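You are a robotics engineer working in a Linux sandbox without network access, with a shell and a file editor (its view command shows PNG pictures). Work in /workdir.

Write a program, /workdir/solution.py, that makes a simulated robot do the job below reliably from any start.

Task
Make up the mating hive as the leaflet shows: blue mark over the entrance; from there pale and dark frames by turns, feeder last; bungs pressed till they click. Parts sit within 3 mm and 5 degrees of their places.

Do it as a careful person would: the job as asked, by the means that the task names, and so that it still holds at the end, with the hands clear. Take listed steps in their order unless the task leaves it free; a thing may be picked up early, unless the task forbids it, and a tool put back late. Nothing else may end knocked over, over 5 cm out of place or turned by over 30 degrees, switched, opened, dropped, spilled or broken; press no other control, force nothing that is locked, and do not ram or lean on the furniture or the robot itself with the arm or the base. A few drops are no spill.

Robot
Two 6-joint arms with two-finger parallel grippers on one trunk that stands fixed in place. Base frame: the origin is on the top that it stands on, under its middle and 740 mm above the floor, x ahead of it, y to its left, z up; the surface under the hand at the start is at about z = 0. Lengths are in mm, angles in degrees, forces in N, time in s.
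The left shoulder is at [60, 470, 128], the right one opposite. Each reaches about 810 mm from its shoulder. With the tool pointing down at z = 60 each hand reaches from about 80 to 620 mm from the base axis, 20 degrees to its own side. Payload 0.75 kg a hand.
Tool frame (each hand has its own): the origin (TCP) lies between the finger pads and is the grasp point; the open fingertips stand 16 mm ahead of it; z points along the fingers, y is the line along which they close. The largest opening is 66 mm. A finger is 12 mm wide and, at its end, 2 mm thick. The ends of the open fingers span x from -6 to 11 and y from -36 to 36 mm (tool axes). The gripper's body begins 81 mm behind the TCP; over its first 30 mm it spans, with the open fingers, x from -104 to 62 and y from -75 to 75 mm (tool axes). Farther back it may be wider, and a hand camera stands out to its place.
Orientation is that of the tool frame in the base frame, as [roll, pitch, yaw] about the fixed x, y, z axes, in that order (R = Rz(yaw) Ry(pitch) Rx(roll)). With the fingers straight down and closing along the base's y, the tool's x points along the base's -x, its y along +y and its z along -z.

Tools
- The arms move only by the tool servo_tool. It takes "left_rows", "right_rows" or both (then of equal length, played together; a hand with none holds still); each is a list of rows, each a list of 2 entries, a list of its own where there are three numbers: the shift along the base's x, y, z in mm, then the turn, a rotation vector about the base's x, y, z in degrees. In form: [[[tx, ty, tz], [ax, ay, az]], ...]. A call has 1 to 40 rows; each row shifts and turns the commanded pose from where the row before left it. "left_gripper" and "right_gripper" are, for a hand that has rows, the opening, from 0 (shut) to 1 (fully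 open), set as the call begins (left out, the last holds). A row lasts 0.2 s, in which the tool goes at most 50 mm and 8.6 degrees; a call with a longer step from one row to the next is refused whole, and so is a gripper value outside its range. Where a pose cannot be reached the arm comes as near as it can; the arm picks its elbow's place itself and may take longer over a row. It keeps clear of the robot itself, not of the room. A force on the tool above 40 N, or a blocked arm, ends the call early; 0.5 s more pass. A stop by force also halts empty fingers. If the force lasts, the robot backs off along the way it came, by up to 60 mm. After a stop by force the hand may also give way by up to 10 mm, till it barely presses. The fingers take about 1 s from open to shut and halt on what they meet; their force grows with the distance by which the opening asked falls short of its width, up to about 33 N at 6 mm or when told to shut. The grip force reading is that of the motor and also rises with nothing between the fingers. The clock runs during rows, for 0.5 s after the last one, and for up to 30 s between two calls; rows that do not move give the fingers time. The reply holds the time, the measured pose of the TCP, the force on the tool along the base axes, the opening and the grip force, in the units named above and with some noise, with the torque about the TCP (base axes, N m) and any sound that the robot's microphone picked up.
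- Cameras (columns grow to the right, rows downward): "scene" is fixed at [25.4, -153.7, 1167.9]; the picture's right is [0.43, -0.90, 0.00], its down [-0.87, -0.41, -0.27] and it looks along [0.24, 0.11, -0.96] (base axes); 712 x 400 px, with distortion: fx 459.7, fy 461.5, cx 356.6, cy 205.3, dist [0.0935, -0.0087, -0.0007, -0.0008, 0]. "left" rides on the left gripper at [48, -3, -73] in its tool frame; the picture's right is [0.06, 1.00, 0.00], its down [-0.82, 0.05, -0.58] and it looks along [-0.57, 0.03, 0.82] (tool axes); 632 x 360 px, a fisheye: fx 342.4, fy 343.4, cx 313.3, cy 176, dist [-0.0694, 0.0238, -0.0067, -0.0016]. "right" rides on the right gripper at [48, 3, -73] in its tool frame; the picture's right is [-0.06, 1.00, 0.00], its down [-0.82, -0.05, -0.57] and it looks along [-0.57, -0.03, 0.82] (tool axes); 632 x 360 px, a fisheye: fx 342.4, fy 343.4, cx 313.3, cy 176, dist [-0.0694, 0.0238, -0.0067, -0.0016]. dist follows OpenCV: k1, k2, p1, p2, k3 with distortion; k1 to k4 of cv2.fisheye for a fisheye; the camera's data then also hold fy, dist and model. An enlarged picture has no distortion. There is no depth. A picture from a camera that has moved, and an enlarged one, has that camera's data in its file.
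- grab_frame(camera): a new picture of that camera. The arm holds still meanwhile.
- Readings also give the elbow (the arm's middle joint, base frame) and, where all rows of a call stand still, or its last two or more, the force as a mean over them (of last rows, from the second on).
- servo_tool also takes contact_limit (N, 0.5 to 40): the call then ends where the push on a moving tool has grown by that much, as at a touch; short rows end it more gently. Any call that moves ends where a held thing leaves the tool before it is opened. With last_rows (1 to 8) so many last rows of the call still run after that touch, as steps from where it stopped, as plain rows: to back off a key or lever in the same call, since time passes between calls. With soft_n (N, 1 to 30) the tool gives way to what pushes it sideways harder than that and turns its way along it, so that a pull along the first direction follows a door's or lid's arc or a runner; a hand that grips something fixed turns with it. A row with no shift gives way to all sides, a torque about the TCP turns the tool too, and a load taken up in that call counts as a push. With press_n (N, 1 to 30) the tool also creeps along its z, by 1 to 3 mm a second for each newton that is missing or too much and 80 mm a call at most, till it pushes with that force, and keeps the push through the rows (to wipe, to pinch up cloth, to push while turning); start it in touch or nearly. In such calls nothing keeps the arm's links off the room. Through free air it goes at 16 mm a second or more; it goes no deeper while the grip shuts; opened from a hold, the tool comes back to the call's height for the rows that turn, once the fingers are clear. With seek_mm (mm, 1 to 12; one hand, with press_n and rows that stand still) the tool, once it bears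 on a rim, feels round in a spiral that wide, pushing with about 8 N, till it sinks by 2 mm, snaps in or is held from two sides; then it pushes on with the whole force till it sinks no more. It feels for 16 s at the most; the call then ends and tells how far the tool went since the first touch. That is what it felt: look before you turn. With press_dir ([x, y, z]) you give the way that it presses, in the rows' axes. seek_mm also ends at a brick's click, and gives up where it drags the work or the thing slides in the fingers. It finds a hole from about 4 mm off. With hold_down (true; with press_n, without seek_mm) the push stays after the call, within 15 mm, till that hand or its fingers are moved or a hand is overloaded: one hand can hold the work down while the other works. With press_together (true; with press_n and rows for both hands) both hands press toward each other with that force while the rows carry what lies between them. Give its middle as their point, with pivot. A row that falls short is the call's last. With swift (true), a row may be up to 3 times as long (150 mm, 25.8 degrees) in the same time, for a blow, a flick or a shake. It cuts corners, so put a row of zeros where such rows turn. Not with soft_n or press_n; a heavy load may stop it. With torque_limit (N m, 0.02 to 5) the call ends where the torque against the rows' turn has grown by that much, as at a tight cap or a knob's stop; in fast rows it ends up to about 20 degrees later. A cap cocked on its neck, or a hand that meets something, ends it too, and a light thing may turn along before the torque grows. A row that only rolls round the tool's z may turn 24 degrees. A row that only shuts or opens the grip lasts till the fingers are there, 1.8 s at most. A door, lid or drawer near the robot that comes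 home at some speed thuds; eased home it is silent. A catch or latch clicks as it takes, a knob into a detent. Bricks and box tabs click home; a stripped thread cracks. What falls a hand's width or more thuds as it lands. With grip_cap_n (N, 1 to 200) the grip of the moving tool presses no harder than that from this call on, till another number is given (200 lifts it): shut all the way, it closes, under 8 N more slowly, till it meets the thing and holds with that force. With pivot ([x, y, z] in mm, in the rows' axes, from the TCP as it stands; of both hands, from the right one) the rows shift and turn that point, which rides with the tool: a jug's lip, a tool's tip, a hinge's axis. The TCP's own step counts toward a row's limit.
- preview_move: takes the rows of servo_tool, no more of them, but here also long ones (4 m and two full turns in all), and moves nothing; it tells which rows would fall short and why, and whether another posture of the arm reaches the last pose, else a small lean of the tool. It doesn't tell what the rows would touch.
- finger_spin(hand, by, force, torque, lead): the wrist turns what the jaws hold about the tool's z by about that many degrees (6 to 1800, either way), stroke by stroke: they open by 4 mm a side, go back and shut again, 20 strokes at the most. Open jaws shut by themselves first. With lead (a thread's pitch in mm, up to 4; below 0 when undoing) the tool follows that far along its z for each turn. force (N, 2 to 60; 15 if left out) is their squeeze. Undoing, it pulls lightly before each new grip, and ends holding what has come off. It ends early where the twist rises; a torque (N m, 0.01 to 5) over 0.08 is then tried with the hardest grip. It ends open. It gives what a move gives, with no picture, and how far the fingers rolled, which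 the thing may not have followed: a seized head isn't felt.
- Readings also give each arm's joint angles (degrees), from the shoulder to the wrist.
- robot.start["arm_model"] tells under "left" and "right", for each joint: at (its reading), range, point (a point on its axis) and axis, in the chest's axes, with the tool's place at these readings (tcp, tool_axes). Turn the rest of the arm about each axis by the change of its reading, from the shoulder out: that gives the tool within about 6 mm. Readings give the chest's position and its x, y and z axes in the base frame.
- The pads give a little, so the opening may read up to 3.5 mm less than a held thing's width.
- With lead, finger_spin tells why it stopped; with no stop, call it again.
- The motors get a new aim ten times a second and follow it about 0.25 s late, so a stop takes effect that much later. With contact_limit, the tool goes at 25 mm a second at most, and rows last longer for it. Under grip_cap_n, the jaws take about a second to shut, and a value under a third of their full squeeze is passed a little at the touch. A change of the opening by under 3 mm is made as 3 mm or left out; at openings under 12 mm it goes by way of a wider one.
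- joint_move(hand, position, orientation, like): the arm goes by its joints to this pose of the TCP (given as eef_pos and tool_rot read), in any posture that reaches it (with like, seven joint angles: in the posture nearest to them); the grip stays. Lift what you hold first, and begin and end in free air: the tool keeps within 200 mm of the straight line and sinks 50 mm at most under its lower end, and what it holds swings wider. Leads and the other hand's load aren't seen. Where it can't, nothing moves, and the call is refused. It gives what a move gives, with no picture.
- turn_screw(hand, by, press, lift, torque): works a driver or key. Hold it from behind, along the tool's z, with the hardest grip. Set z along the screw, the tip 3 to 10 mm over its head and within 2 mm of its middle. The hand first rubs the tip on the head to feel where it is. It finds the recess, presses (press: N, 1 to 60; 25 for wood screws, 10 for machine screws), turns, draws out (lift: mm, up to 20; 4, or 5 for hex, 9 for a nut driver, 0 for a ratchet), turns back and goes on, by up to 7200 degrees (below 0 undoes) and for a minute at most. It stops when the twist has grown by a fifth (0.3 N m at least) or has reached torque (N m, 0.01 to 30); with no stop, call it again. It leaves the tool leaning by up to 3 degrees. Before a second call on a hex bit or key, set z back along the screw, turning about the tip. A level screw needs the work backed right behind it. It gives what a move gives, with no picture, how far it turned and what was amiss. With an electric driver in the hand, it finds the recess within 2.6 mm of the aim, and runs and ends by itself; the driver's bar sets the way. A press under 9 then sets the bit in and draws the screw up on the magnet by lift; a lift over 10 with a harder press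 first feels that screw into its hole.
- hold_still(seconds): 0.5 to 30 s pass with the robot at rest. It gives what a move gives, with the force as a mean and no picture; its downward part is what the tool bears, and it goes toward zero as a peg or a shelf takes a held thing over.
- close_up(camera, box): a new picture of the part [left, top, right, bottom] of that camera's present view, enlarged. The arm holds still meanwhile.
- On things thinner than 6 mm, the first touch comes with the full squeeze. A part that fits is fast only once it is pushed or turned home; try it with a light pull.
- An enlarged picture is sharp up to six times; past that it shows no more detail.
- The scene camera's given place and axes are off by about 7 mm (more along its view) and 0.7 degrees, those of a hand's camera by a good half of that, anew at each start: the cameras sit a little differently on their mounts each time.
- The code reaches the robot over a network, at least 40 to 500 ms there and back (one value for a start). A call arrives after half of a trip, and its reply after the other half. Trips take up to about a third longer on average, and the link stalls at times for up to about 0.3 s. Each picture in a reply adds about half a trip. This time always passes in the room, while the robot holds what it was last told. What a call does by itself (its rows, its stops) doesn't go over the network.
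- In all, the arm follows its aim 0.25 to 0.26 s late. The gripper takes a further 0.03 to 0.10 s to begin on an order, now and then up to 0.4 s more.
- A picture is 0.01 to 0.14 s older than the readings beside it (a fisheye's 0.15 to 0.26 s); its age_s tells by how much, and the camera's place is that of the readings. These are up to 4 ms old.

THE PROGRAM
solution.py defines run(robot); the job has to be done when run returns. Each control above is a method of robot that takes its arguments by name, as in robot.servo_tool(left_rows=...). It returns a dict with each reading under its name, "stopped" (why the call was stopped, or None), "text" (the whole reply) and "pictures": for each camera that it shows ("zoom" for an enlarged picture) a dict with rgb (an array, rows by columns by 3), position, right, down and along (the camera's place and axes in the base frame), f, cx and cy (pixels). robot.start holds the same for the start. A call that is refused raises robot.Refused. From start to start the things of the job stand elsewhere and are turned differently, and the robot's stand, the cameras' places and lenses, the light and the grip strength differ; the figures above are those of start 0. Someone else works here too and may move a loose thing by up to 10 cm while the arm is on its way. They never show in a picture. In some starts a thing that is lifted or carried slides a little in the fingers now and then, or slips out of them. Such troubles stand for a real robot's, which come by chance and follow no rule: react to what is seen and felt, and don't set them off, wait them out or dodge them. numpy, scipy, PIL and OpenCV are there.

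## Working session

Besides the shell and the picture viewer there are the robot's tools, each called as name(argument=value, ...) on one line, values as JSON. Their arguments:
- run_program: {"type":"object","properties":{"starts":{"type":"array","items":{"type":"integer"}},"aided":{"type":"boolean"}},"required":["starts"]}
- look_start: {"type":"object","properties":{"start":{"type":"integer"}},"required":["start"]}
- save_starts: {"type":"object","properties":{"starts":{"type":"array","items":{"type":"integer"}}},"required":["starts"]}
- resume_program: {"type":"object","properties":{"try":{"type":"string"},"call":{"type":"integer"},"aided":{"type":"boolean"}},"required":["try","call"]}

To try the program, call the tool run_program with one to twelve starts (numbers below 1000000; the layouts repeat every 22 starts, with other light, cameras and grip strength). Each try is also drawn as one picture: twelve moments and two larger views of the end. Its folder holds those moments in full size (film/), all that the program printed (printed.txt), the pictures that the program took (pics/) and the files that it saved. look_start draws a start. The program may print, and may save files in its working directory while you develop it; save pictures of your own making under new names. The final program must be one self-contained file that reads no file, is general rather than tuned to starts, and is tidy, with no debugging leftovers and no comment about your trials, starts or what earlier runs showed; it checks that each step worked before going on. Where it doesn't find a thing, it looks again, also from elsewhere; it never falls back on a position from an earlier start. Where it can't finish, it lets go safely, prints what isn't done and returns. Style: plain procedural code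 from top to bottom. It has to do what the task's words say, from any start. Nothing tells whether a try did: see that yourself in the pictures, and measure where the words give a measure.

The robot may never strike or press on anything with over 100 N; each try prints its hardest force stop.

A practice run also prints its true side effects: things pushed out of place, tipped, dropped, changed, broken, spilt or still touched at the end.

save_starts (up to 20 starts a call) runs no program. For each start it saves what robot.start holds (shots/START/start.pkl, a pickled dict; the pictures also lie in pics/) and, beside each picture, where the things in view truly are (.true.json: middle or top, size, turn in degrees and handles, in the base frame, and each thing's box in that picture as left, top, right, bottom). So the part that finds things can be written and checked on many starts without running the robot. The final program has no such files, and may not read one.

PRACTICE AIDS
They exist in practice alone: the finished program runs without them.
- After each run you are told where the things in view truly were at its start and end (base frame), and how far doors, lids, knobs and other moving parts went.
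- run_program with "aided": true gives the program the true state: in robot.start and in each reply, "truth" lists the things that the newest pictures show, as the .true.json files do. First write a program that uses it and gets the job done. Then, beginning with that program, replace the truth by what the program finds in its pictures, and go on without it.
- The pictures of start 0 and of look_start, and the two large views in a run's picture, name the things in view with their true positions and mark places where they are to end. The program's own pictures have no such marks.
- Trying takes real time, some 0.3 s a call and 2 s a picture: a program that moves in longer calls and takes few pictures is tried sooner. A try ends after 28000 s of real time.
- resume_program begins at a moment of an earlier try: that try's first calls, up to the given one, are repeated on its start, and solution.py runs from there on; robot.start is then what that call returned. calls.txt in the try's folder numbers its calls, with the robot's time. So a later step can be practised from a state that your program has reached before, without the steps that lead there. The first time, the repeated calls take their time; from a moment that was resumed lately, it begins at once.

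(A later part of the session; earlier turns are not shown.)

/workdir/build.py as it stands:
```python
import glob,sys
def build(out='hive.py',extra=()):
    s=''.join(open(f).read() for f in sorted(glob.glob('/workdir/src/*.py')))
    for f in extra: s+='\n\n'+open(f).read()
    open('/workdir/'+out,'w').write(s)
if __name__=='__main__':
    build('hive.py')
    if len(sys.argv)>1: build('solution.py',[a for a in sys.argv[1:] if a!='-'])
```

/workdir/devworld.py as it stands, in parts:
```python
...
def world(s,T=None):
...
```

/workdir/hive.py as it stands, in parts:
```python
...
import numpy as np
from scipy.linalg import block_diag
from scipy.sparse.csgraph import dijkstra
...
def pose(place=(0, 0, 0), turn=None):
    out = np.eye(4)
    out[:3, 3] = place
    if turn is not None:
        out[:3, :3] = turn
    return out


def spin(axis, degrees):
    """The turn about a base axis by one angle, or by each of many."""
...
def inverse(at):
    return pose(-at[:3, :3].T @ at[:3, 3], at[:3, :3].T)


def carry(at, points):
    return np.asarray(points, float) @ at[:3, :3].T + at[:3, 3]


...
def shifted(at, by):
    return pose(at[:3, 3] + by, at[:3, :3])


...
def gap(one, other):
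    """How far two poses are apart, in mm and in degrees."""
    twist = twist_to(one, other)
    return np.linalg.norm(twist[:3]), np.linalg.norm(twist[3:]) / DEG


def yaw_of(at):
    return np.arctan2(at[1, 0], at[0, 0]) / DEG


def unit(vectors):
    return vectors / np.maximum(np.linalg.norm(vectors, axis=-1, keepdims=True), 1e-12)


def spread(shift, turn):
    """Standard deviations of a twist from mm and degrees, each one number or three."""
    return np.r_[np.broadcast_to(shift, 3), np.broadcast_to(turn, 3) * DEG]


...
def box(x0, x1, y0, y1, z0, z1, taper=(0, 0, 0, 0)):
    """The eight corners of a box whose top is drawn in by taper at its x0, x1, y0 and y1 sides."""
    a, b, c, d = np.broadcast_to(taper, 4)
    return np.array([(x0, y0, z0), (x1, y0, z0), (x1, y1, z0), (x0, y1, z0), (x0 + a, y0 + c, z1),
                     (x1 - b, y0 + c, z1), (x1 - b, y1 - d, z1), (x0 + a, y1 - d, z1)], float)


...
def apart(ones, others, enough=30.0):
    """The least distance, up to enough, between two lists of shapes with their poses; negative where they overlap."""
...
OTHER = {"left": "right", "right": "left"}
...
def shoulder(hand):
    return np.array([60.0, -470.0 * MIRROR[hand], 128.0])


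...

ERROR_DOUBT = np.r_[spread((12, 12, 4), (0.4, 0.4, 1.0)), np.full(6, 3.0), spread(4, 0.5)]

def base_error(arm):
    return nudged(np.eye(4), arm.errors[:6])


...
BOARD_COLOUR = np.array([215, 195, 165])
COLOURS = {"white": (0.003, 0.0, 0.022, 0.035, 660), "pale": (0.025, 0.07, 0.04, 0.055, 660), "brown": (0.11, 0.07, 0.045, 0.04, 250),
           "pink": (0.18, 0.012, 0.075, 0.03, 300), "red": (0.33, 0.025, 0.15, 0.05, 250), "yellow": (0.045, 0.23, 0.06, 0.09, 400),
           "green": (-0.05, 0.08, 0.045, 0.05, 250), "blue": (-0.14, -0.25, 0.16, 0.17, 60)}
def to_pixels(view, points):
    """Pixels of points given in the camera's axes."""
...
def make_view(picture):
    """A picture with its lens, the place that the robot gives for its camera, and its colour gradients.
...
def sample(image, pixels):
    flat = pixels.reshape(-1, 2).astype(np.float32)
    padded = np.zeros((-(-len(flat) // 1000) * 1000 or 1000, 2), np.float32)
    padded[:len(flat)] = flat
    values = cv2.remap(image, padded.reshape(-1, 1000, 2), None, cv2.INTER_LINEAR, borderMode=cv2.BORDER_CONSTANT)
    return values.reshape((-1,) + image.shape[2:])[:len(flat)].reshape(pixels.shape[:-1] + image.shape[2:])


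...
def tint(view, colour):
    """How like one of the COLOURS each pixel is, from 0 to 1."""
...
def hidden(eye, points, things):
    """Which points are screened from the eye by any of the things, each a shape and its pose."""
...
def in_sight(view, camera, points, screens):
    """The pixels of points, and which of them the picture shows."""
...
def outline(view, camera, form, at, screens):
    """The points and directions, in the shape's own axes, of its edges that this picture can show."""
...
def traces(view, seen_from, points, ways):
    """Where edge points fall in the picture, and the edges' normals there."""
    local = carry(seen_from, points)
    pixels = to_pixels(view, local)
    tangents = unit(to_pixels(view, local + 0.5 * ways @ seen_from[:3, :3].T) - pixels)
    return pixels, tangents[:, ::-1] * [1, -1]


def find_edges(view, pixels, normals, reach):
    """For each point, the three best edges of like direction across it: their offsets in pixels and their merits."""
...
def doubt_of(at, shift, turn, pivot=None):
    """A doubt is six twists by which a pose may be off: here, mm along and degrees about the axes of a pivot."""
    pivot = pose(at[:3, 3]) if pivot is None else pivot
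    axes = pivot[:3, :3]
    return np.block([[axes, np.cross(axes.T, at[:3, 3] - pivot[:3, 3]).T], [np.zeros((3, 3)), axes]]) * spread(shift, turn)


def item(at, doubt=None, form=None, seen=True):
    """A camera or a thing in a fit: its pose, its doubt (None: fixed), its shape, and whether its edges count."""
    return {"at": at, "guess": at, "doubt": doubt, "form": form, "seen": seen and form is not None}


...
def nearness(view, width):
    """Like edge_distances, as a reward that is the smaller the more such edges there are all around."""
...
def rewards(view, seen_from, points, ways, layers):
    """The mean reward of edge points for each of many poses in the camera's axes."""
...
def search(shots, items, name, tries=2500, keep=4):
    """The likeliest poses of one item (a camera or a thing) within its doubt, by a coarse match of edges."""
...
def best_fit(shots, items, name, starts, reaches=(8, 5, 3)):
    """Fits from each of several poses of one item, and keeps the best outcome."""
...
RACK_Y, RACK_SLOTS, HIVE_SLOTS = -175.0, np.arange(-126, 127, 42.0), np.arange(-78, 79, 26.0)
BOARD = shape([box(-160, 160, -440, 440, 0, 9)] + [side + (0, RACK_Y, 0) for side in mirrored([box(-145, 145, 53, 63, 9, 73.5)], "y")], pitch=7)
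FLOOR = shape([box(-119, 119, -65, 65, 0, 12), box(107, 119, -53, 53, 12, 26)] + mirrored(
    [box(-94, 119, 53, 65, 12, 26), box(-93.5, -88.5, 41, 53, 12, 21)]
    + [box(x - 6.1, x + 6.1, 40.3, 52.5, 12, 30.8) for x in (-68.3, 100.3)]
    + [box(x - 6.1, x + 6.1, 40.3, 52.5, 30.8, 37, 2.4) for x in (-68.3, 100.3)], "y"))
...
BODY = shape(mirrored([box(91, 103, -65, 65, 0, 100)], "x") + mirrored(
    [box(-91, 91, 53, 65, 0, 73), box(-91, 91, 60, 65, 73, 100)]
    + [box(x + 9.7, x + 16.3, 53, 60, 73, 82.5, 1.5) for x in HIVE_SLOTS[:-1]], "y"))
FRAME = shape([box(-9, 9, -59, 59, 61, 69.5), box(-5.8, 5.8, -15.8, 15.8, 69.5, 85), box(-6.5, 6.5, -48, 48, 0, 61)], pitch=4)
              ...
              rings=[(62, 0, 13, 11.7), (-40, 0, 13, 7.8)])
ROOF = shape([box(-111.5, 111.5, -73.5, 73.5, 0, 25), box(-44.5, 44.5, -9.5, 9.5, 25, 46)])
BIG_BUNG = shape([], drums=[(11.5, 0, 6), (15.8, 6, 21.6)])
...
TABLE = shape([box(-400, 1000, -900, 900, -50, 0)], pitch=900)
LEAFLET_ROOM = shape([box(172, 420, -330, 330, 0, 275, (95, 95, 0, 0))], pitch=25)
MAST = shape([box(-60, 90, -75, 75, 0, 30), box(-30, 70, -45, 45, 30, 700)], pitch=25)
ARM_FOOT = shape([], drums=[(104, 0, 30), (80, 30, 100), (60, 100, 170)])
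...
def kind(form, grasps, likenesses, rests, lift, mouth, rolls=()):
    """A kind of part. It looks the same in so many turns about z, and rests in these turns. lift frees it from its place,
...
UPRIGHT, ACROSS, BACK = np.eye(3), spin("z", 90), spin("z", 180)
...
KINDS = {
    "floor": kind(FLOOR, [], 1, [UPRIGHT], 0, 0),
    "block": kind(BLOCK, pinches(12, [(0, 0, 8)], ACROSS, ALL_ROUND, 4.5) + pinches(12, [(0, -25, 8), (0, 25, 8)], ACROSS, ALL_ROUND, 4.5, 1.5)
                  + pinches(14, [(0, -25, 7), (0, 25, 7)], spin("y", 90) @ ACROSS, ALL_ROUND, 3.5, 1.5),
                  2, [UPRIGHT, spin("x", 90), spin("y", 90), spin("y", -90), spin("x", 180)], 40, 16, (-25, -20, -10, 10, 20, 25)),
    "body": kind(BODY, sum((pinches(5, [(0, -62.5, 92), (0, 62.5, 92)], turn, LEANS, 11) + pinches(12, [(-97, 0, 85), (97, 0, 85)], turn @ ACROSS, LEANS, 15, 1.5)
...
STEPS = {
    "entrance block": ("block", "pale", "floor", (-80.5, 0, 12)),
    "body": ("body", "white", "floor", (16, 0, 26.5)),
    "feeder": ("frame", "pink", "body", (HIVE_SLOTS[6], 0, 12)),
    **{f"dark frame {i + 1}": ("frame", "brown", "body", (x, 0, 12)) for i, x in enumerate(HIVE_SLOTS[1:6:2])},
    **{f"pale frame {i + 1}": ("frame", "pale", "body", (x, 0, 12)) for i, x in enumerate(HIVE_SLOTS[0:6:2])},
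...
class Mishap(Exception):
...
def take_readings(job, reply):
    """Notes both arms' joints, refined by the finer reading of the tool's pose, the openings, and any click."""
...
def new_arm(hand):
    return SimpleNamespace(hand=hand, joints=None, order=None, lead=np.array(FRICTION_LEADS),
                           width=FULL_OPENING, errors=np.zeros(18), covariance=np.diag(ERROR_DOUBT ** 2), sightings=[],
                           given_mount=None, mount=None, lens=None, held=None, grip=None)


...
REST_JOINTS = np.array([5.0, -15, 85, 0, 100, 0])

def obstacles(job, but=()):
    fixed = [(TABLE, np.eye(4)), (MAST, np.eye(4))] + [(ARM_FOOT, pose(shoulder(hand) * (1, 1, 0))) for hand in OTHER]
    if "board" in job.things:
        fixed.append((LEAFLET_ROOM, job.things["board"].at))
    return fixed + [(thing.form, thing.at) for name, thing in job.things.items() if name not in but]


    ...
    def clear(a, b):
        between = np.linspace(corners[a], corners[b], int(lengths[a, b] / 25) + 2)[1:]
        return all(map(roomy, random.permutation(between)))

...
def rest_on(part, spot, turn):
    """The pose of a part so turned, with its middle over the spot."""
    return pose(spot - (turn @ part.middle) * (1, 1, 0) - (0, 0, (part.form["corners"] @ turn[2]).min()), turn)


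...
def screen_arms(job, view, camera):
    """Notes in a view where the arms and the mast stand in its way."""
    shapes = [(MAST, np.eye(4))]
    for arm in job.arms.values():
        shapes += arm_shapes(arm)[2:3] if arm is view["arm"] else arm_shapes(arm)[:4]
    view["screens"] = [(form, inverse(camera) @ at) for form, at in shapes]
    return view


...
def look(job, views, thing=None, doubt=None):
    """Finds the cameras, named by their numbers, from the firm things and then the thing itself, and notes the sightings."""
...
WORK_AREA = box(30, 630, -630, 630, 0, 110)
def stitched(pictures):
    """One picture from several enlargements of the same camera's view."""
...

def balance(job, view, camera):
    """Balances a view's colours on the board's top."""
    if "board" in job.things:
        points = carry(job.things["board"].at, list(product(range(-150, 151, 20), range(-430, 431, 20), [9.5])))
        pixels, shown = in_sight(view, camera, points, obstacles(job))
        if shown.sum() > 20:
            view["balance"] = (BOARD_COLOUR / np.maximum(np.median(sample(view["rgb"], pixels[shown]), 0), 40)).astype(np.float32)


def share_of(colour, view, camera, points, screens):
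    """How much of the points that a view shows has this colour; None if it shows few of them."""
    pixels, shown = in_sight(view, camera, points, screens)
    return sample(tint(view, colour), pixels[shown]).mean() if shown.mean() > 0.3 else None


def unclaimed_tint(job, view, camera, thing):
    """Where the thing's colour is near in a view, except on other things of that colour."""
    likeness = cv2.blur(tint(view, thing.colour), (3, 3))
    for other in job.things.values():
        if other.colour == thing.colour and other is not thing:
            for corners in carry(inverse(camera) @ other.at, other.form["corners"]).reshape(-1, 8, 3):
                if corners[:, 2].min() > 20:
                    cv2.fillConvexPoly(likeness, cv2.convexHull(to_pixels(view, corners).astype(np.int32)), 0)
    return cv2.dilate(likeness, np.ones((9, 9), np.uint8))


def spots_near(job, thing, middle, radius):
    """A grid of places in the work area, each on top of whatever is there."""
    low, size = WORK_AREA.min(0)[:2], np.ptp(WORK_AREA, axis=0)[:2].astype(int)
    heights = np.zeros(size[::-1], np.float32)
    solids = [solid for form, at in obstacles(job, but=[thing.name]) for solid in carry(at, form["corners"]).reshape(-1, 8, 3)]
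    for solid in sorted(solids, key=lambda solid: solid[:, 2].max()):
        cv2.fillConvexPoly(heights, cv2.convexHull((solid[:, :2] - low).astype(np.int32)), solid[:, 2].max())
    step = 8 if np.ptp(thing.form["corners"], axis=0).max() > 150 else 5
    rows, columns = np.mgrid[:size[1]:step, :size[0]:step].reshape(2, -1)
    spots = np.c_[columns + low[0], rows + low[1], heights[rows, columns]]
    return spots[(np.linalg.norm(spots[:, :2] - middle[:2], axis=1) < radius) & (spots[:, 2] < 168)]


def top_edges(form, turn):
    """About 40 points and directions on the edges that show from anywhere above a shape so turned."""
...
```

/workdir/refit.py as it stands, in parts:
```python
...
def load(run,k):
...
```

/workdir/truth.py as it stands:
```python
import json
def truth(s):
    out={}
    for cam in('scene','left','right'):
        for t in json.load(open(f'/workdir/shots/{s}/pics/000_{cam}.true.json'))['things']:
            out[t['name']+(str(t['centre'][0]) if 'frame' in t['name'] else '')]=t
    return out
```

```bash
cd /workdir && python3 - <<'EOF'
import re
def sub(path,old,new,count=1):
    s=open(path).read(); assert old in s,(path,old); open(path,'w').write(s.replace(old,new,count))
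sub('src/a_poses.py','from scipy.linalg import block_diag','from scipy.linalg import block_diag, eigvalsh')
sub('src/c_arms.py','spread((12, 12, 4), (0.4, 0.4, 1.0))','spread((16, 16, 4), (0.4, 0.4, 1.3))')
sub('src/e_parts.py','box(-111.5, 111.5, -73.5, 73.5, 0, 25)','box(-111.5, 111.5, -73.5, 73.5, 0, 25, 0.8)')
sub('src/d_vision.py','''"white": (0.003, 0.0, 0.022, 0.035, 660), "pale": (0.025, 0.07, 0.04, 0.055, 660), "brown": (0.11, 0.07, 0.045, 0.04, 250),
           "pink": (0.18, 0.012, 0.075, 0.03, 300), "red": (0.33, 0.025, 0.15, 0.05, 250), "yellow": (0.045, 0.23, 0.06, 0.09, 400),''',
'''"white": (0.005, 0.005, 0.03, 0.04, 600), "pale": (0.025, 0.06, 0.045, 0.07, 620), "brown": (0.11, 0.07, 0.06, 0.045, 250),
           "pink": (0.18, 0.012, 0.11, 0.035, 300), "red": (0.35, 0.025, 0.18, 0.06, 220), "yellow": (0.045, 0.26, 0.07, 0.13, 350),''')
sub('src/g_plan.py','''def obstacles(job, but=()):
    fixed = [(TABLE, np.eye(4)), (MAST, np.eye(4))] + [(ARM_FOOT, pose(shoulder(hand) * (1, 1, 0))) for hand in OTHER]
    if "board" in job.things:
        fixed.append((LEAFLET_ROOM, job.things["board"].at))
    return fixed + [(thing.form, thing.at) for name, thing in job.things.items() if name not in but]
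''','''def known(job, but=()):
    return [(thing.form, thing.at) for name, thing in job.things.items() if name not in but]


def obstacles(job, but=()):
    fixed = [(TABLE, np.eye(4)), (MAST, np.eye(4))]
    fixed += [(ARM_FOOT, base_error(arm) @ pose(shoulder(hand) * (1, 1, 0))) for hand, arm in job.arms.items()]
    if "board" in job.things:
        fixed.append((LEAFLET_ROOM, job.things["board"].at))
    return fixed + known(job, but)
''')
sub('src/h_look.py','''    """Notes in a view where the arms and the mast stand in its way."""
    shapes = [(MAST, np.eye(4))]
''','''    """Notes in a view where the arms stand in its way."""
    shapes = []
''')
s=open('src/i_survey.py').read()
head=s[:s.index('def balance(')]
open('src/i_survey.py','w').write(head+'''def balance(job, view, camera):
    """Balances a view's colours on the board's top."""
    points = carry(job.things["board"].at, list(product(range(-150, 151, 20), range(-430, 431, 20), [9.5])))
    pixels, shown = in_sight(view, camera, points, known(job))
    if shown.sum() > 20:
        view["balance"] = (BOARD_COLOUR / np.maximum(np.median(sample(view["rgb"], pixels[shown]), 0), 40)).astype(np.float32)


def unclaimed_tint(job, view, camera, thing):
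    """Where the thing's colour is near in a view, except on other things that have much the same colour."""
    likeness = cv2.blur(tint(view, thing.colour), (3, 3))
    for other in job.things.values():
        if other is not thing and (other.colour == thing.colour or {other.colour, thing.colour} == {"white", "pale"}):
            for corners in carry(inverse(camera) @ other.at, other.form["corners"]).reshape(-1, 8, 3):
                if corners[:, 2].min() > 20:
                    cv2.fillConvexPoly(likeness, cv2.convexHull(to_pixels(view, corners).astype(np.int32)), 0)
    return cv2.dilate(likeness, np.ones((9, 9), np.uint8))


def spots_near(job, thing, radius):
    """A grid of places in the work area, within the radius of where the thing was, each on top of whatever is there."""
    low, size = WORK_AREA.min(0)[:2], np.ptp(WORK_AREA, axis=0)[:2].astype(int)
    heights = np.zeros(size[::-1], np.float32)
    solids = [solid for form, at in obstacles(job, but=[thing.name]) for solid in carry(at, form["corners"]).reshape(-1, 8, 3)]
    for solid in sorted(solids, key=lambda solid: solid[:, 2].max()):
        cv2.fillConvexPoly(heights, cv2.convexHull((solid[:, :2] - low).astype(np.int32)), solid[:, 2].max())
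    step = 8 if np.ptp(thing.form["corners"], axis=0).max() > 150 else 5 if radius > 100 else 2
    rows, columns = np.mgrid[:size[1]:step, :size[0]:step].reshape(2, -1)
    spots = np.c_[columns + low[0], rows + low[1], heights[rows, columns]]
    middle = np.zeros(3) if thing.at is None else carry(thing.at, thing.kind.middle)
    return spots[(np.linalg.norm(spots[:, :2] - middle[:2], axis=1) < radius) & (spots[:, 2] < 168)]


def top_edges(form, turn):
    """About 40 points and directions on the edges that show from anywhere above a shape so turned; short sides get more than their share."""
    eyes = [turn.T @ eye for eye in product((-3000, 3000), (-3000, 3000), [7000])]
    kept = np.flatnonzero(~np.any([hidden(eye, form["points"], [(form, np.eye(4))]) for eye in eyes], axis=0))
    shares = np.cumsum(((form["ways"][kept] @ form["ways"][kept].T) ** 2).sum(1) ** -0.6)
    kept = kept[np.searchsorted(shares, np.linspace(0, shares[-1], 40, endpoint=False))]
    return form["points"][kept], form["ways"][kept]


def likely_poses(view, camera, part, colouring, spots, keep):
    """The poses, resting on the spots, in which a part's top edges best meet edges of its colour; the likeliest first."""
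    layers, choices = nearness(view, 5) * colouring, []
    lifted = carry(inverse(camera), spots + (0, 0, part.middle[2]))
    size = 2 * int(np.ptp(part.form["corners"], axis=0).max() * view["f"] / np.median(np.abs(lifted[:, 2])) / 3) + 1
    spots = spots[(lifted[:, 2] > 20) & (sample(cv2.blur(colouring, (size, size)), to_pixels(view, lifted)) > 0.1)]
    for rest in part.rests[:2] if len(spots) else ():
        points, ways = top_edges(part.form, rest)
        yaws = range(0, 180, 5) if np.ptp(points @ rest[:2].T, axis=0).max() > 40 else [0] if rest is UPRIGHT else range(0, 180, 20)
        stances = np.array([rest_on(part, np.zeros(3), spin("z", yaw) @ rest) for yaw in yaws])
        poses, values = np.tile(np.eye(4), (len(spots), 1, 1)), []
        for stance in stances:
            poses[:] = stance
            poses[:, :3, 3] += spots
            values.append(rewards(view, inverse(camera) @ poses, points, ways, layers))
        stance_of, value = np.argmax(values, 0), np.max(values, 0)
        for _ in range(keep):
            best = value.argmax()
            choices.append((value[best], shifted(stances[stance_of[best]], spots[best])))
            value[np.linalg.norm(spots - spots[best], axis=1) < 25] = -1
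    choices.sort(key=lambda choice: -choice[0])
    return [at for value, at in choices if value > max(0.08, 0.5 * choices[0][0])]


def plainness(view, camera, form, at, screens, colouring):
    """The share of a shape's edges that a view shows with its colour, in the direction in which it shows the fewest."""
    points, ways = outline(view, camera, form, at, screens)
    if len(points) < 0.2 * len(form["points"]):
        return 0
    pixels, normals = traces(view, inverse(camera) @ at, points, ways)
    offsets, merits = find_edges(view, pixels, normals, 2)
    shown = (merits * np.exp(-0.5 * (offsets / 1.5) ** 2)).max(1) * sample(colouring, pixels)
    return eigvalsh((normals.T * shown) @ normals, normals.T @ normals + 2 * np.eye(2))[0]


def other_ways_up(part, at):
    """The poses in which a part would fill about the same room as it does at this one."""
    middle, size = pose(part.middle), np.ptp(part.form["corners"], axis=0)
    turns = [turn for turn in Rotation.create_group("O").as_matrix() if np.abs(np.abs(turn) @ size - size).max() < 11]
    options = []
    for option in [at] + [at @ middle @ pose(turn=turn) @ inverse(middle) for turn in turns]:
        rests = any(option[2, :3] @ rest[2] > 0.6 for rest in part.rests)
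        if rests and all(gap(option, other @ like)[1] > 20 for other in options for like in part.likenesses):
            options.append(option)
    return options


def locate(job, view, thing, radius=2000):
    """Searches a view for a resting thing, within the radius of where it was, and enters it among the known things if it is there."""
    camera, part, screens = look(job, [view])[0]["at"], thing.kind, known(job, but=[thing.name])
    balance(job, view, camera)
    colouring = unclaimed_tint(job, view, camera, thing)
    guesses = [] if thing.at is None else [thing.at]
    guesses += likely_poses(view, camera, part, colouring, spots_near(job, thing, radius), 2 if radius < 100 else 4)
    guesses += [at for at in slots(job) if part.form is FRAME and (thing.at is None or gap(at, thing.at)[0] < radius)]
    scene = {0: item(camera), **{name: item(other.at, None, other.form, False) for name, other in job.things.items()}}

    def fitted(guess):
        tilt = 20 if part.form["drums"] else 4
        items = {**scene, thing.name: item(guess, doubt_of(guess, (5, 5, 3), (tilt, tilt, 3), pose(carry(guess, part.middle))), part.form)}
        best_fit([(view, 0)], items, thing.name, [guess] + search([(view, 0)], items, thing.name, 600, 1), (8, 5, 3, 2))
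        result = items[thing.name]
        fits_in = apart([(part.form, result["at"])], screens + [(TABLE, np.eye(4))], 0) > -10
        return dict(result, plain=fits_in * plainness(view, camera, part.form, result["at"], screens, colouring))

    best = max(map(fitted, guesses), key=lambda result: result["plain"], default={"plain": 0})
    if best["plain"] > 0.1:
        results = [best] + [fitted(option) for option in other_ways_up(part, best["at"])[1:]]
        best = max(results, key=lambda result: (result["score"] - 0.35) * result["count"] * (result["plain"] > 0))
    if best["plain"] < 0.2:
        return False
    turned_round = part.form is BODY and thing.at is not None and gap(best["at"], thing.at)[1] > 90
    thing.at, job.things[thing.name] = best["at"] @ pose(turn=BACK if turned_round else UPRIGHT), thing
    if part.form is BODY:
        read_mark(job, view, camera, thing)
    return True


def read_mark(job, view, camera, body):
    """Turns the body's pose so that its blue mark is at -x, if the view shows either end."""
    patch = np.array(list(product([-104], (-8, 0, 8), (46, 52, 58))))
    ends = [body.at, body.at @ pose(turn=BACK)]
    for end, other_end in (ends, ends[::-1]):
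        pixels, shown = in_sight(view, camera, carry(end, patch), known(job))
        if shown.all() and unit(carry(inverse(end), camera[:3, 3]) - patch[4])[0] < -0.15:
            colour = np.median(sample(view["rgb"] * view["balance"], pixels), 0)
            blue, white = colour[2] > 1.3 * colour[0] + 5, colour[2] < 1.1 * colour[0] and colour.sum() > 280
            if blue or (white and not job.mark_seen):
                body.at, job.mark_seen = end if blue else other_end, True


def slots(job):
    """The poses in which a frame can hang, in the rack and in the body."""
    hung = [job.things["board"].at @ pose((x, RACK_Y, 12.5)) for x in RACK_SLOTS]
    return hung + [job.things["body"].at @ pose((x, 0, 12)) for x in HIVE_SLOTS if "body" in job.things and job.things["body"].firm]


def new_thing(name, part, colour):
    return SimpleNamespace(name=name, kind=KINDS.get(part), form=KINDS[part].form if part else BOARD, colour=colour, at=None, home=None, firm=False)


def find_board(job, view):
    """Finds the floor and the board under it. All places are reckoned from them, so they also fix the scene camera's pose."""
    floor, board, given = new_thing("floor", "floor", "green"), new_thing("board", None, None), view["given"]
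    for guess in likely_poses(view, given, floor.kind, unclaimed_tint(job, view, given, floor), spots_near(job, floor, 2000), 4):
        outcomes = []
        for at in (guess, guess @ pose(turn=BACK)):
            items = {"floor": item(at @ pose((-0.7, 0, 9)), None, FLOOR), "board": item(at, None, BOARD),
                     0: item(given, doubt_of(given, (10, 10, 10), (0.8, 0.8, 2), at))}
            outcomes.append((best_fit([(view, 0)], items, 0, search([(view, 0)], items, 0, 4000), (8, 5, 3, 2)), items))
        items = max(outcomes, key=lambda outcome: outcome[0])[1]
        if items[0]["score"] > 0.35 and items[0]["count"] > 300:
            seen_from = inverse(items["board"]["at"]) @ items[0]["at"]
            apparent = given @ inverse(seen_from)
            ray = apparent[:3, 3] - given[:3, 3]
            board.at = pose(apparent[:3, 3] - 0.7 * ray * apparent[2, 3] / ray[2], spin("z", yaw_of(apparent)))
            board.at[2, 3] = 0
            floor.at, job.scene_camera, board.firm, floor.firm = board.at @ pose((-0.7, 0, 9)), board.at @ seen_from, True, True
            job.things.update(board=board, floor=floor)
            return True
    return False


def read_rack(job, view):
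    """Tells the frames in the rack apart, if the view shows them all: the feeder is the reddest, and the pale ones are the brightest."""
    camera, hung, colours = look(job, [view])[0]["at"], slots(job)[:len(RACK_SLOTS)], []
    balance(job, view, camera)
    bar = [(0, y, 70) for y in (-45, -35, -25, 25, 35, 45)] + [(0, y, 85.5) for y in (-8, 0, 8)]
    for at in hung:
        pixels, shown = in_sight(view, camera, carry(at, bar), [(FRAME, other) for other in hung])
        colours.append(np.median(sample(view["rgb"] * view["balance"], pixels[shown]), 0) + 1 if shown.sum() > 3 else np.ones(3))
    red, green, blue = np.log(colours).T
    redness = red - 2 * green + blue
    feeder = redness.argmax()
    darkest_first = [slot for slot in np.argsort(green) if slot != feeder]
    steps = np.diff(green[darkest_first])
    if np.diff(np.sort(redness))[-1] > 0.06 and steps.argmax() == 2 and steps[2] > 0.1:
        frames = [thing for thing in job.parts.values() if thing.form is FRAME]
        for thing, slot in zip(frames, [feeder, *sorted(darkest_first[:3]), *sorted(darkest_first[3:])]):
            thing.at, job.things[thing.name] = hung[slot], thing
''')
EOF
python3 build.py && cat > t23.py <<'EOF'
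import pickle,dev,devworld,sys,time,glob
from hive import *
import hive
NAME={'entrance block':'block','inner cover':'cover','yellow bung':'small bung','red bung':'big bung'}
oldp=hive.plainness; PL=[]
def pl(view,camera,form,at,*a):
    r=oldp(view,camera,form,at,*a); PL.append((r,at)); return r
hive.plainness=pl
for a in sys.argv[1:]:
    s=int(a.strip('s')); W=devworld.world(s%22)
    job=SimpleNamespace(arms={h:new_arm(h) for h in OTHER},things={},parts={n:new_thing(n,*v[:2]) for n,v in STEPS.items()},mark_seen=False)
    for arm in job.arms.values(): arm.joints=REST_JOINTS-(40,0,0,0,0,0)
    if a[0]=='s':
        st=pickle.load(open(f'shots/{s}/start.pkl','rb')); job.clicked=False; take_readings(job,st); v=dict(make_view(st['pictures']['scene']),arm=None)
    else: v=dict(make_view(stitched(pickle.load(open(sorted(glob.glob(f'runs/*_start{s}/tiles.pkl'))[0],'rb')))),arm=None)
    job.scene_camera=v['given']; screen_arms(job,v,v['given'])
    t=time.time(); ok=find_board(job,v); print(a,'board',ok,round(time.time()-t),ok and (job.things['floor'].at[:3,3]-W['floor'].at[:3,3]).round(1),ok and round(yaw_of(job.things['floor'].at),1),end='')
    if not ok: print(); continue
    M=W['floor'].at@inverse(job.things['floor'].at); read_rack(job,v); print('  rack',''.join(n[0] for n in sorted(list(job.things)[2:],key=lambda n:job.things[n].at[0,3])))
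    for n in ('body','roof','inner cover','entrance block','red bung','yellow bung'):
        PL.clear(); t=time.time(); th=job.parts[n]; ok=locate(job,v,th); w=W[NAME.get(n,n)]
        d=lambda at:carry(M@at,th.kind.middle)-carry(w.at,th.kind.middle)
        print(f'   {n:15s}',ok,round(time.time()-t),'true %.2f false %.2f'%tuple(max([0]+[r for r,at in PL if (np.linalg.norm(d(at))<12)==k]) for k in(True,False)),ok and d(th.at).round(),ok and (round(np.degrees(np.arccos(min(1,th.at[:3,2]@w.at[:3,2])))) if 'bung' in n else round(min(gap(M@th.at@l,w.at)[1] for l in th.kind.likenesses))),job.mark_seen if n=='body' else '')
EOF
timeout 500 python3 t23.py 1 4 5 12 18 2>&1 | tail -70
```

```text
1 board True 3 [ -4.4 -10.1   0. ] -1.0  rack dpdfpdp
   body            True 1 true 0.31 false 0.13 [ 2.  2. -5.] 4 True
   roof            True 1 true 0.76 false 0.24 [ 1. -1. -4.] 2 
   inner cover     True 1 true 0.56 false 0.17 [-1.  1.  4.] 3 
   entrance block  True 2 true 0.42 false 0.31 [-2. -0.  1.] 3 
   red bung        True 0 true 0.79 false 0.00 [-1. -0.  0.] 2 
   yellow bung     True 1 true 0.68 false 0.00 [-2. -1.  0.] 176 
4 board True 2 [-10.1   4.2   0. ] 0.6  rack dpdfpdp
   body            True 1 true 0.52 false 0.15 [-2. -1.  2.] 0 True
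   roof            True 1 true 0.82 false 0.00 [-0. -1. -2.] 2 
   inner cover     True 1 true 0.69 false 0.15 [0. 2. 0.] 0 
   entrance block  True 2 true 0.45 false 0.13 [ 0.  1. -0.] 6 
   red bung        True 1 true 0.63 false 0.21 [-1. -0. -1.] 1 
   yellow bung     True 1 true 0.73 false 0.00 [-1.  0. -1.] 2 
5 board True 2 [-15.2   0.7   0. ] -0.8  rack dpdfpdp
   body            True 1 true 0.35 false 0.16 [-2.  2.  2.] 0 True
   roof            True 1 true 0.62 false 0.00 [-0.  0.  1.] 1 
   inner cover     False 1 true 0.00 false 0.15 False False 
   entrance block  False 2 true 0.00 false 0.09 False False 
   red bung        False 1 true 0.00 false 0.25 False False 
   yellow bung     True 1 true 0.46 false 0.02 [-1.  3. -0.] 1 
12 board True 2 [-2.9 -6.5  0. ] -0.4  rack dpdfpdp
   body            True 1 true 0.00 false 0.25 [  78. -198.   26.] 42 False
   roof            True 1 true 0.53 false 0.32 [ 1. -2. -1.] 1 
   inner cover     True 2 true 0.59 false 0.16 [0. 0. 3.] 3 
   entrance block  True 2 true 0.39 false 0.10 [-3.  4.  4.] 179 
   red bung        True 1 true 0.32 false 0.02 [-1.  1. -1.] 2 
   yellow bung     True 1 true 0.27 false 0.00 [-0. -0. -1.] 0 
18 board True 2 [-4.6  3.3  0. ] 0.5  rack dpdfpdp
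   body            True 1 true 0.50 false 0.14 [-1.  0.  1.] 0 True
   roof            True 1 true 0.67 false 0.16 [ 0. -1. -0.] 1 
   inner cover     True 1 true 0.71 false 0.15 [0. 1. 3.] 3 
   entrance block  True 2 true 0.45 false 0.17 [ 1.  2. -7.] 2 
   red bung        True 0 true 0.67 false 0.00 [-1.  1. -1.] 1 
   yellow bung     True 1 true 0.74 false 0.00 [ 1.  1. -2.] 96 
```

```bash
cd /workdir && sed -i 's/(result\["score"\] - 0.35) \* result\["count"\]/(result["score"] - 0.22) * result["count"]/; s/if best\["plain"\] < 0.2:/if best["plain"] < least:/; s/def locate(job, view, thing, radius=2000):/def locate(job, view, thing, radius=2000, least=0.3):/' src/i_survey.py && python3 build.py && sed -i "s/for n in ('body','roof','inner cover',/for n in ('inner cover','roof','body',/" t23.py && timeout 550 python3 t23.py 1 12 s0 s2 s3 s6 s7 s8 s9 s10 s11 s13 s14 s15 s16 s17 s19 2>/dev/null > v/o.txt; grep board v/o.txt; echo; grep -v board v/o.txt | awk '{f=$0; gsub(/ +/," ",f); print f}' | sort | awk 'BEGIN{ORS="\n"}{print}' | cut -c1-70 | grep -E "True" | awk '{print}' | head -100
```

```text
1 board True 3 [ -4.4 -10.1   0. ] -1.0  rack dpdfpdp
12 board True 2 [-2.9 -6.5  0. ] -0.4  rack dpdfpdp
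s0 board True 2 [14.  7.  0.] -179.4  rack 
s2 board True 2 [9.6 6.4 0. ] 0.2  rack fdddppp
s3 board True 2 [4.8 2.6 0. ] -0.2  rack fdddppp
s6 board False 3 False False
s7 board True 2 [-2.5 16.8  0. ] 0.4  rack dpdfpdp
s8 board True 3 [-2.6 -7.   0. ] -0.8  rack dddfppp
s9 board True 2 [  4.5 -11.    0. ] 0.9  rack 
s10 board True 2 [ 5.3 -2.3  0. ] 0.3  rack 
s11 board True 2 [5.3 6.8 0. ] 0.7  rack dddfppp
s13 board True 2 [-2.3 -2.7  0. ] 0.3  rack fdddppp
s14 board True 2 [ 5.4 15.5  0. ] 0.7  rack fdddppp
s15 board True 2 [ 4.7 11.4  0. ] -179.6  rack 
s16 board True 2 [ -1.7 -10.7   0. ] 0.0  rack 
s17 board True 2 [21.1 -6.2  0. ] 0.5  rack 
s19 board True 2 [17.3 -5.4  0. ] 0.6  rack fdddppp

 body True 1 true 0.00 false 0.37 [ -52. -343. 17.] 180 True
 body True 1 true 0.00 false 0.55 [ -57. -348. 4.] 180 True
 body True 1 true 0.32 false 0.10 [ 2. 2. -5.] 4 True
 body True 1 true 0.38 false 0.38 [-5. -1. 10.] 180 False
 body True 1 true 0.50 false 0.17 [-2. 1. 1.] 1 True
 body True 1 true 0.50 false 0.18 [-3. 0. 5.] 0 True
 body True 1 true 0.50 false 0.22 [-2. 0. -2.] 3 True
 body True 1 true 0.50 false 0.28 [-0. -1. -1.] 3 True
 body True 1 true 0.52 false 0.00 [-1. 3. -1.] 2 True
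 body True 1 true 0.52 false 0.17 [-3. -0. 3.] 1 True
 body True 1 true 0.53 false 0.25 [-3. 0. 2.] 1 True
 body True 1 true 0.53 false 0.30 [-2. 0. 1.] 1 True
 body True 1 true 0.54 false 0.25 [-1. 0. 0.] 1 True
 body True 1 true 0.55 false 0.21 [-2. 1. 0.] 1 True
 body True 2 true 0.00 false 0.30 [-9. -2. 14.] 1 True
 entrance block True 2 true 0.42 false 0.31 [-2. -0. 1.] 3 
 entrance block True 3 true 0.00 false 0.53 [ 327. -451. -8.] 10 
 entrance block True 3 true 0.00 false 0.63 [ 324. -334. -8.] 9 
 entrance block True 3 true 0.34 false 0.02 [-0. 1. -0.] 3 
 entrance block True 3 true 0.39 false 0.12 [-3. 4. 4.] 179 
 entrance block True 3 true 0.39 false 0.18 [-0. 1. -0.] 5 
 entrance block True 3 true 0.55 false 0.27 [-2. 0. 0.] 2 
 entrance block True 3 true 0.68 false 0.29 [ 1. 5. -8.] 165 
 entrance block True 3 true 0.69 false 0.36 [-1. 1. -0.] 8 
 entrance block True 4 true 0.00 false 0.39 [258. 215. -9.] 58 
 entrance block True 4 true 0.31 false 0.20 [-1. 1. -0.] 8 
 entrance block True 4 true 0.37 false 0.36 [-1. 1. 0.] 1 
 entrance block True 4 true 0.53 false 0.44 [-1. 1. -0.] 7 
 inner cover True 1 true 0.51 false 0.16 [-1. 1. 4.] 3 
 inner cover True 1 true 0.62 false 0.26 [-2. 0. -1.] 4 
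 inner cover True 1 true 0.69 false 0.40 [-0. 2. 2.] 3 
 inner cover True 2 true 0.00 false 0.37 [ 20. -231. -3.] 18 
 inner cover True 2 true 0.00 false 0.45 [-141. -568. 1.] 56 
 inner cover True 2 true 0.00 false 0.48 [ 0. -127. -4.] 174 
 inner cover True 2 true 0.00 false 0.74 [ -67. -790. -1.] 180 
 inner cover True 2 true 0.44 false 0.39 [ 0. 5. -1.] 4 
 inner cover True 2 true 0.49 false 0.39 [-1. 3. 2.] 4 
 inner cover True 2 true 0.55 false 0.34 [ 0. 3. -1.] 1 
 inner cover True 2 true 0.58 false 0.10 [0. 0. 3.] 3 
 inner cover True 2 true 0.62 false 0.26 [ 0. 3. -1.] 3 
 inner cover True 2 true 0.62 false 0.33 [-1. 3. 2.] 3 
 inner cover True 2 true 0.67 false 0.39 [-0. 2. 0.] 1 
 inner cover True 2 true 0.69 false 0.23 [-0. 2. 1.] 4 
 red bung True 0 true 0.79 false 0.00 [-1. -0. 0.] 2 
 red bung True 1 true 0.00 false 0.49 [ 214. -908. 4.] 153 
 red bung True 1 true 0.00 false 0.75 [ 488. -642. -2.] 159 
 red bung True 1 true 0.32 false 0.02 [-1. 1. -1.] 2 
 red bung True 1 true 0.51 false 0.14 [-1. -0. 4.] 157 
 red bung True 1 true 0.52 false 0.28 [-1. 4. 2.] 140 
 red bung True 1 true 0.60 false 0.00 [-0. 4. 3.] 143 
 red bung True 1 true 0.60 false 0.47 [-4. -3. 10.] 173 
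 red bung True 1 true 0.64 false 0.00 [-2. 1. 8.] 152 
 red bung True 1 true 0.71 false 0.00 [-1. 4. -1.] 157 
 red bung True 1 true 0.71 false 0.10 [-1. 2. 2.] 151 
 red bung True 1 true 0.73 false 0.00 [-0. 5. -0.] 162 
 red bung True 1 true 0.73 false 0.00 [-2. 3. -1.] 158 
 red bung True 1 true 0.76 false 0.20 [-4. -1. 0.] 20 
 red bung True 1 true 0.77 false 0.00 [-1. 1. 1.] 161 
 red bung True 1 true 0.77 false 0.01 [-2. 0. 4.] 159 
 roof True 1 true 0.00 false 0.70 [-46. 755. -2.] 2 
 roof True 1 true 0.00 false 0.75 [-114. 665. -1.] 3 
 roof True 1 true 0.53 false 0.32 [ 1. -2. -1.] 1 
 roof True 1 true 0.68 false 0.49 [-1. -1. 0.] 3 
 roof True 1 true 0.71 false 0.52 [-2. 1. 1.] 1 
 roof True 1 true 0.73 false 0.41 [-1. -1. 2.] 2 
 roof True 1 true 0.74 false 0.33 [-0. -1. 1.] 1 
 roof True 1 true 0.74 false 0.39 [-1. -1. -0.] 2 
 roof True 1 true 0.75 false 0.40 [-1. -2. -0.] 1 
 roof True 1 true 0.76 false 0.31 [-1. -1. -0.] 3 
 roof True 1 true 0.77 false 0.52 [-1. -1. 1.] 1 
 roof True 1 true 0.78 false 0.00 [-1. -2. 0.] 3 
 roof True 1 true 0.78 false 0.33 [-3. 1. -0.] 5 
 roof True 1 true 0.78 false 0.46 [ 2. -1. -0.] 3 
 roof True 1 true 0.79 false 0.16 [ 1. -1. -4.] 2 
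 roof True 1 true 0.79 false 0.42 [1. 0. 2.] 2 
 yellow bung True 1 true 0.00 false 0.65 [ 346. -780. -1.] 153 
 yellow bung True 1 true 0.00 false 0.79 [ 465. -843. -1.] 156 
 yellow bung True 1 true 0.43 false 0.05 [ 0. 4. -0.] 23 
 yellow bung True 1 true 0.68 false 0.00 [-1. 1. 1.] 1 
 yellow bung True 1 true 0.68 false 0.00 [-1. 3. 0.] 174 
 yellow bung True 1 true 0.68 false 0.53 [ 1. 4. -9.] 4 
 yellow bung True 1 true 0.75 false 0.00 [-1. 5. -0.] 154 
 yellow bung True 1 true 0.76 false 0.00 [ 0. 6. -1.] 151 
 yellow bung True 1 true 0.76 false 0.00 [-1. 4. 0.] 160 
 yellow bung True 1 true 0.76 false 0.04 [-1. 5. -1.] 149 
 yellow bung True 1 true 0.77 false 0.00 [-1. 6. 0.] 163 
 yellow bung True 1 true 0.79 false 0.00 [-1. 4. 0.] 164 
 yellow bung True 1 true 0.81 false 0.00 [-1. 4. 1.] 156 
 yellow bung True 1 true 0.82 false 0.00 [-0. 5. -0.] 159 
 yellow bung True 1 true 0.82 false 0.00 [-2. 5. 0.] 171 
```

```bash
cd /workdir && python3 -c "
from truth import truth
for s in range(20):
    T=truth(s); F=sorted((t['centre'][0],t['name']) for t in T.values() if 'frame' in t['name'] or 'feeder' in t['name'])
    print(s,[(int(x),n.split()[0][0] if 'feeder' not in n else 'f') for x,n in F])
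" && python3 -c "
import cv2,numpy as np,pickle
from hive import *
import devworld
ims=[]
for s in (2,3,8,11,13,19):
    st=pickle.load(open(f'shots/{s}/start.pkl','rb')); v=make_view(st['pictures']['scene']); W=devworld.world(s)
    p=to_pixels(v,carry(inverse(v['given']),carry(W['board'].at,[(0,-175,70)])))[0].astype(int)
    im=cv2.copyMakeBorder(st['pictures']['scene']['rgb'][...,::-1],90,90,90,90,0)[p[1]:p[1]+180,p[0]:p[0]+180]
    ims.append(cv2.resize(im,None,fx=1.5,fy=1.5))
cv2.imwrite('v/a.png',np.vstack([np.hstack(ims[:3]),np.hstack(ims[3:])]))"
```

```text
0 [(249, 'd'), (291, 'p'), (333, 'd'), (375, 'f'), (417, 'p'), (459, 'd'), (501, 'p')]
1 [(249, 'd'), (291, 'p'), (333, 'd'), (375, 'f'), (417, 'p'), (459, 'd'), (501, 'p')]
2 [(249, 'd'), (291, 'p'), (333, 'd'), (375, 'f'), (417, 'p'), (459, 'd'), (501, 'p')]
3 [(249, 'd'), (291, 'p'), (333, 'd'), (375, 'f'), (417, 'p'), (459, 'd'), (501, 'p')]
4 [(249, 'd'), (291, 'p'), (333, 'd'), (375, 'f'), (417, 'p'), (459, 'd'), (501, 'p')]
5 [(249, 'd'), (291, 'p'), (333, 'd'), (375, 'f'), (417, 'p'), (459, 'd'), (501, 'p')]
6 [(249, 'd'), (291, 'p'), (333, 'd'), (375, 'f'), (417, 'p'), (459, 'd'), (501, 'p')]
7 [(249, 'd'), (291, 'p'), (333, 'd'), (375, 'f'), (417, 'p'), (459, 'd'), (501, 'p')]
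8 [(249, 'd'), (291, 'p'), (333, 'd'), (375, 'f'), (417, 'p'), (459, 'd'), (501, 'p')]
9 [(249, 'd'), (291, 'p'), (333, 'd'), (375, 'f'), (417, 'p'), (459, 'd'), (501, 'p')]
10 [(199, 'd'), (241, 'p'), (283, 'd'), (325, 'f'), (367, 'p'), (409, 'd'), (451, 'p')]
11 [(249, 'd'), (291, 'p'), (333, 'd'), (375, 'f'), (417, 'p'), (459, 'd'), (501, 'p')]
12 [(249, 'd'), (291, 'p'), (333, 'd'), (375, 'f'), (417, 'p'), (459, 'd'), (501, 'p')]
13 [(249, 'd'), (291, 'p'), (333, 'd'), (375, 'f'), (417, 'p'), (459, 'd'), (501, 'p')]
14 [(249, 'd'), (291, 'p'), (333, 'd'), (375, 'f'), (417, 'p'), (459, 'd'), (501, 'p')]
15 [(249, 'd'), (291, 'p'), (333, 'd'), (375, 'f'), (417, 'p'), (459, 'd'), (501, 'p')]
16 [(249, 'd'), (291, 'p'), (333, 'd'), (375, 'f'), (417, 'p'), (459, 'd'), (501, 'p')]
17 [(249, 'd'), (291, 'p'), (333, 'd'), (375, 'f'), (417, 'p'), (459, 'd'), (501, 'p')]
18 [(249, 'd'), (291, 'p'), (333, 'd'), (375, 'f'), (417, 'p'), (459, 'd'), (501, 'p')]
19 [(199, 'd'), (241, 'p'), (283, 'd'), (325, 'f'), (367, 'p'), (409, 'd'), (451, 'p')]
```

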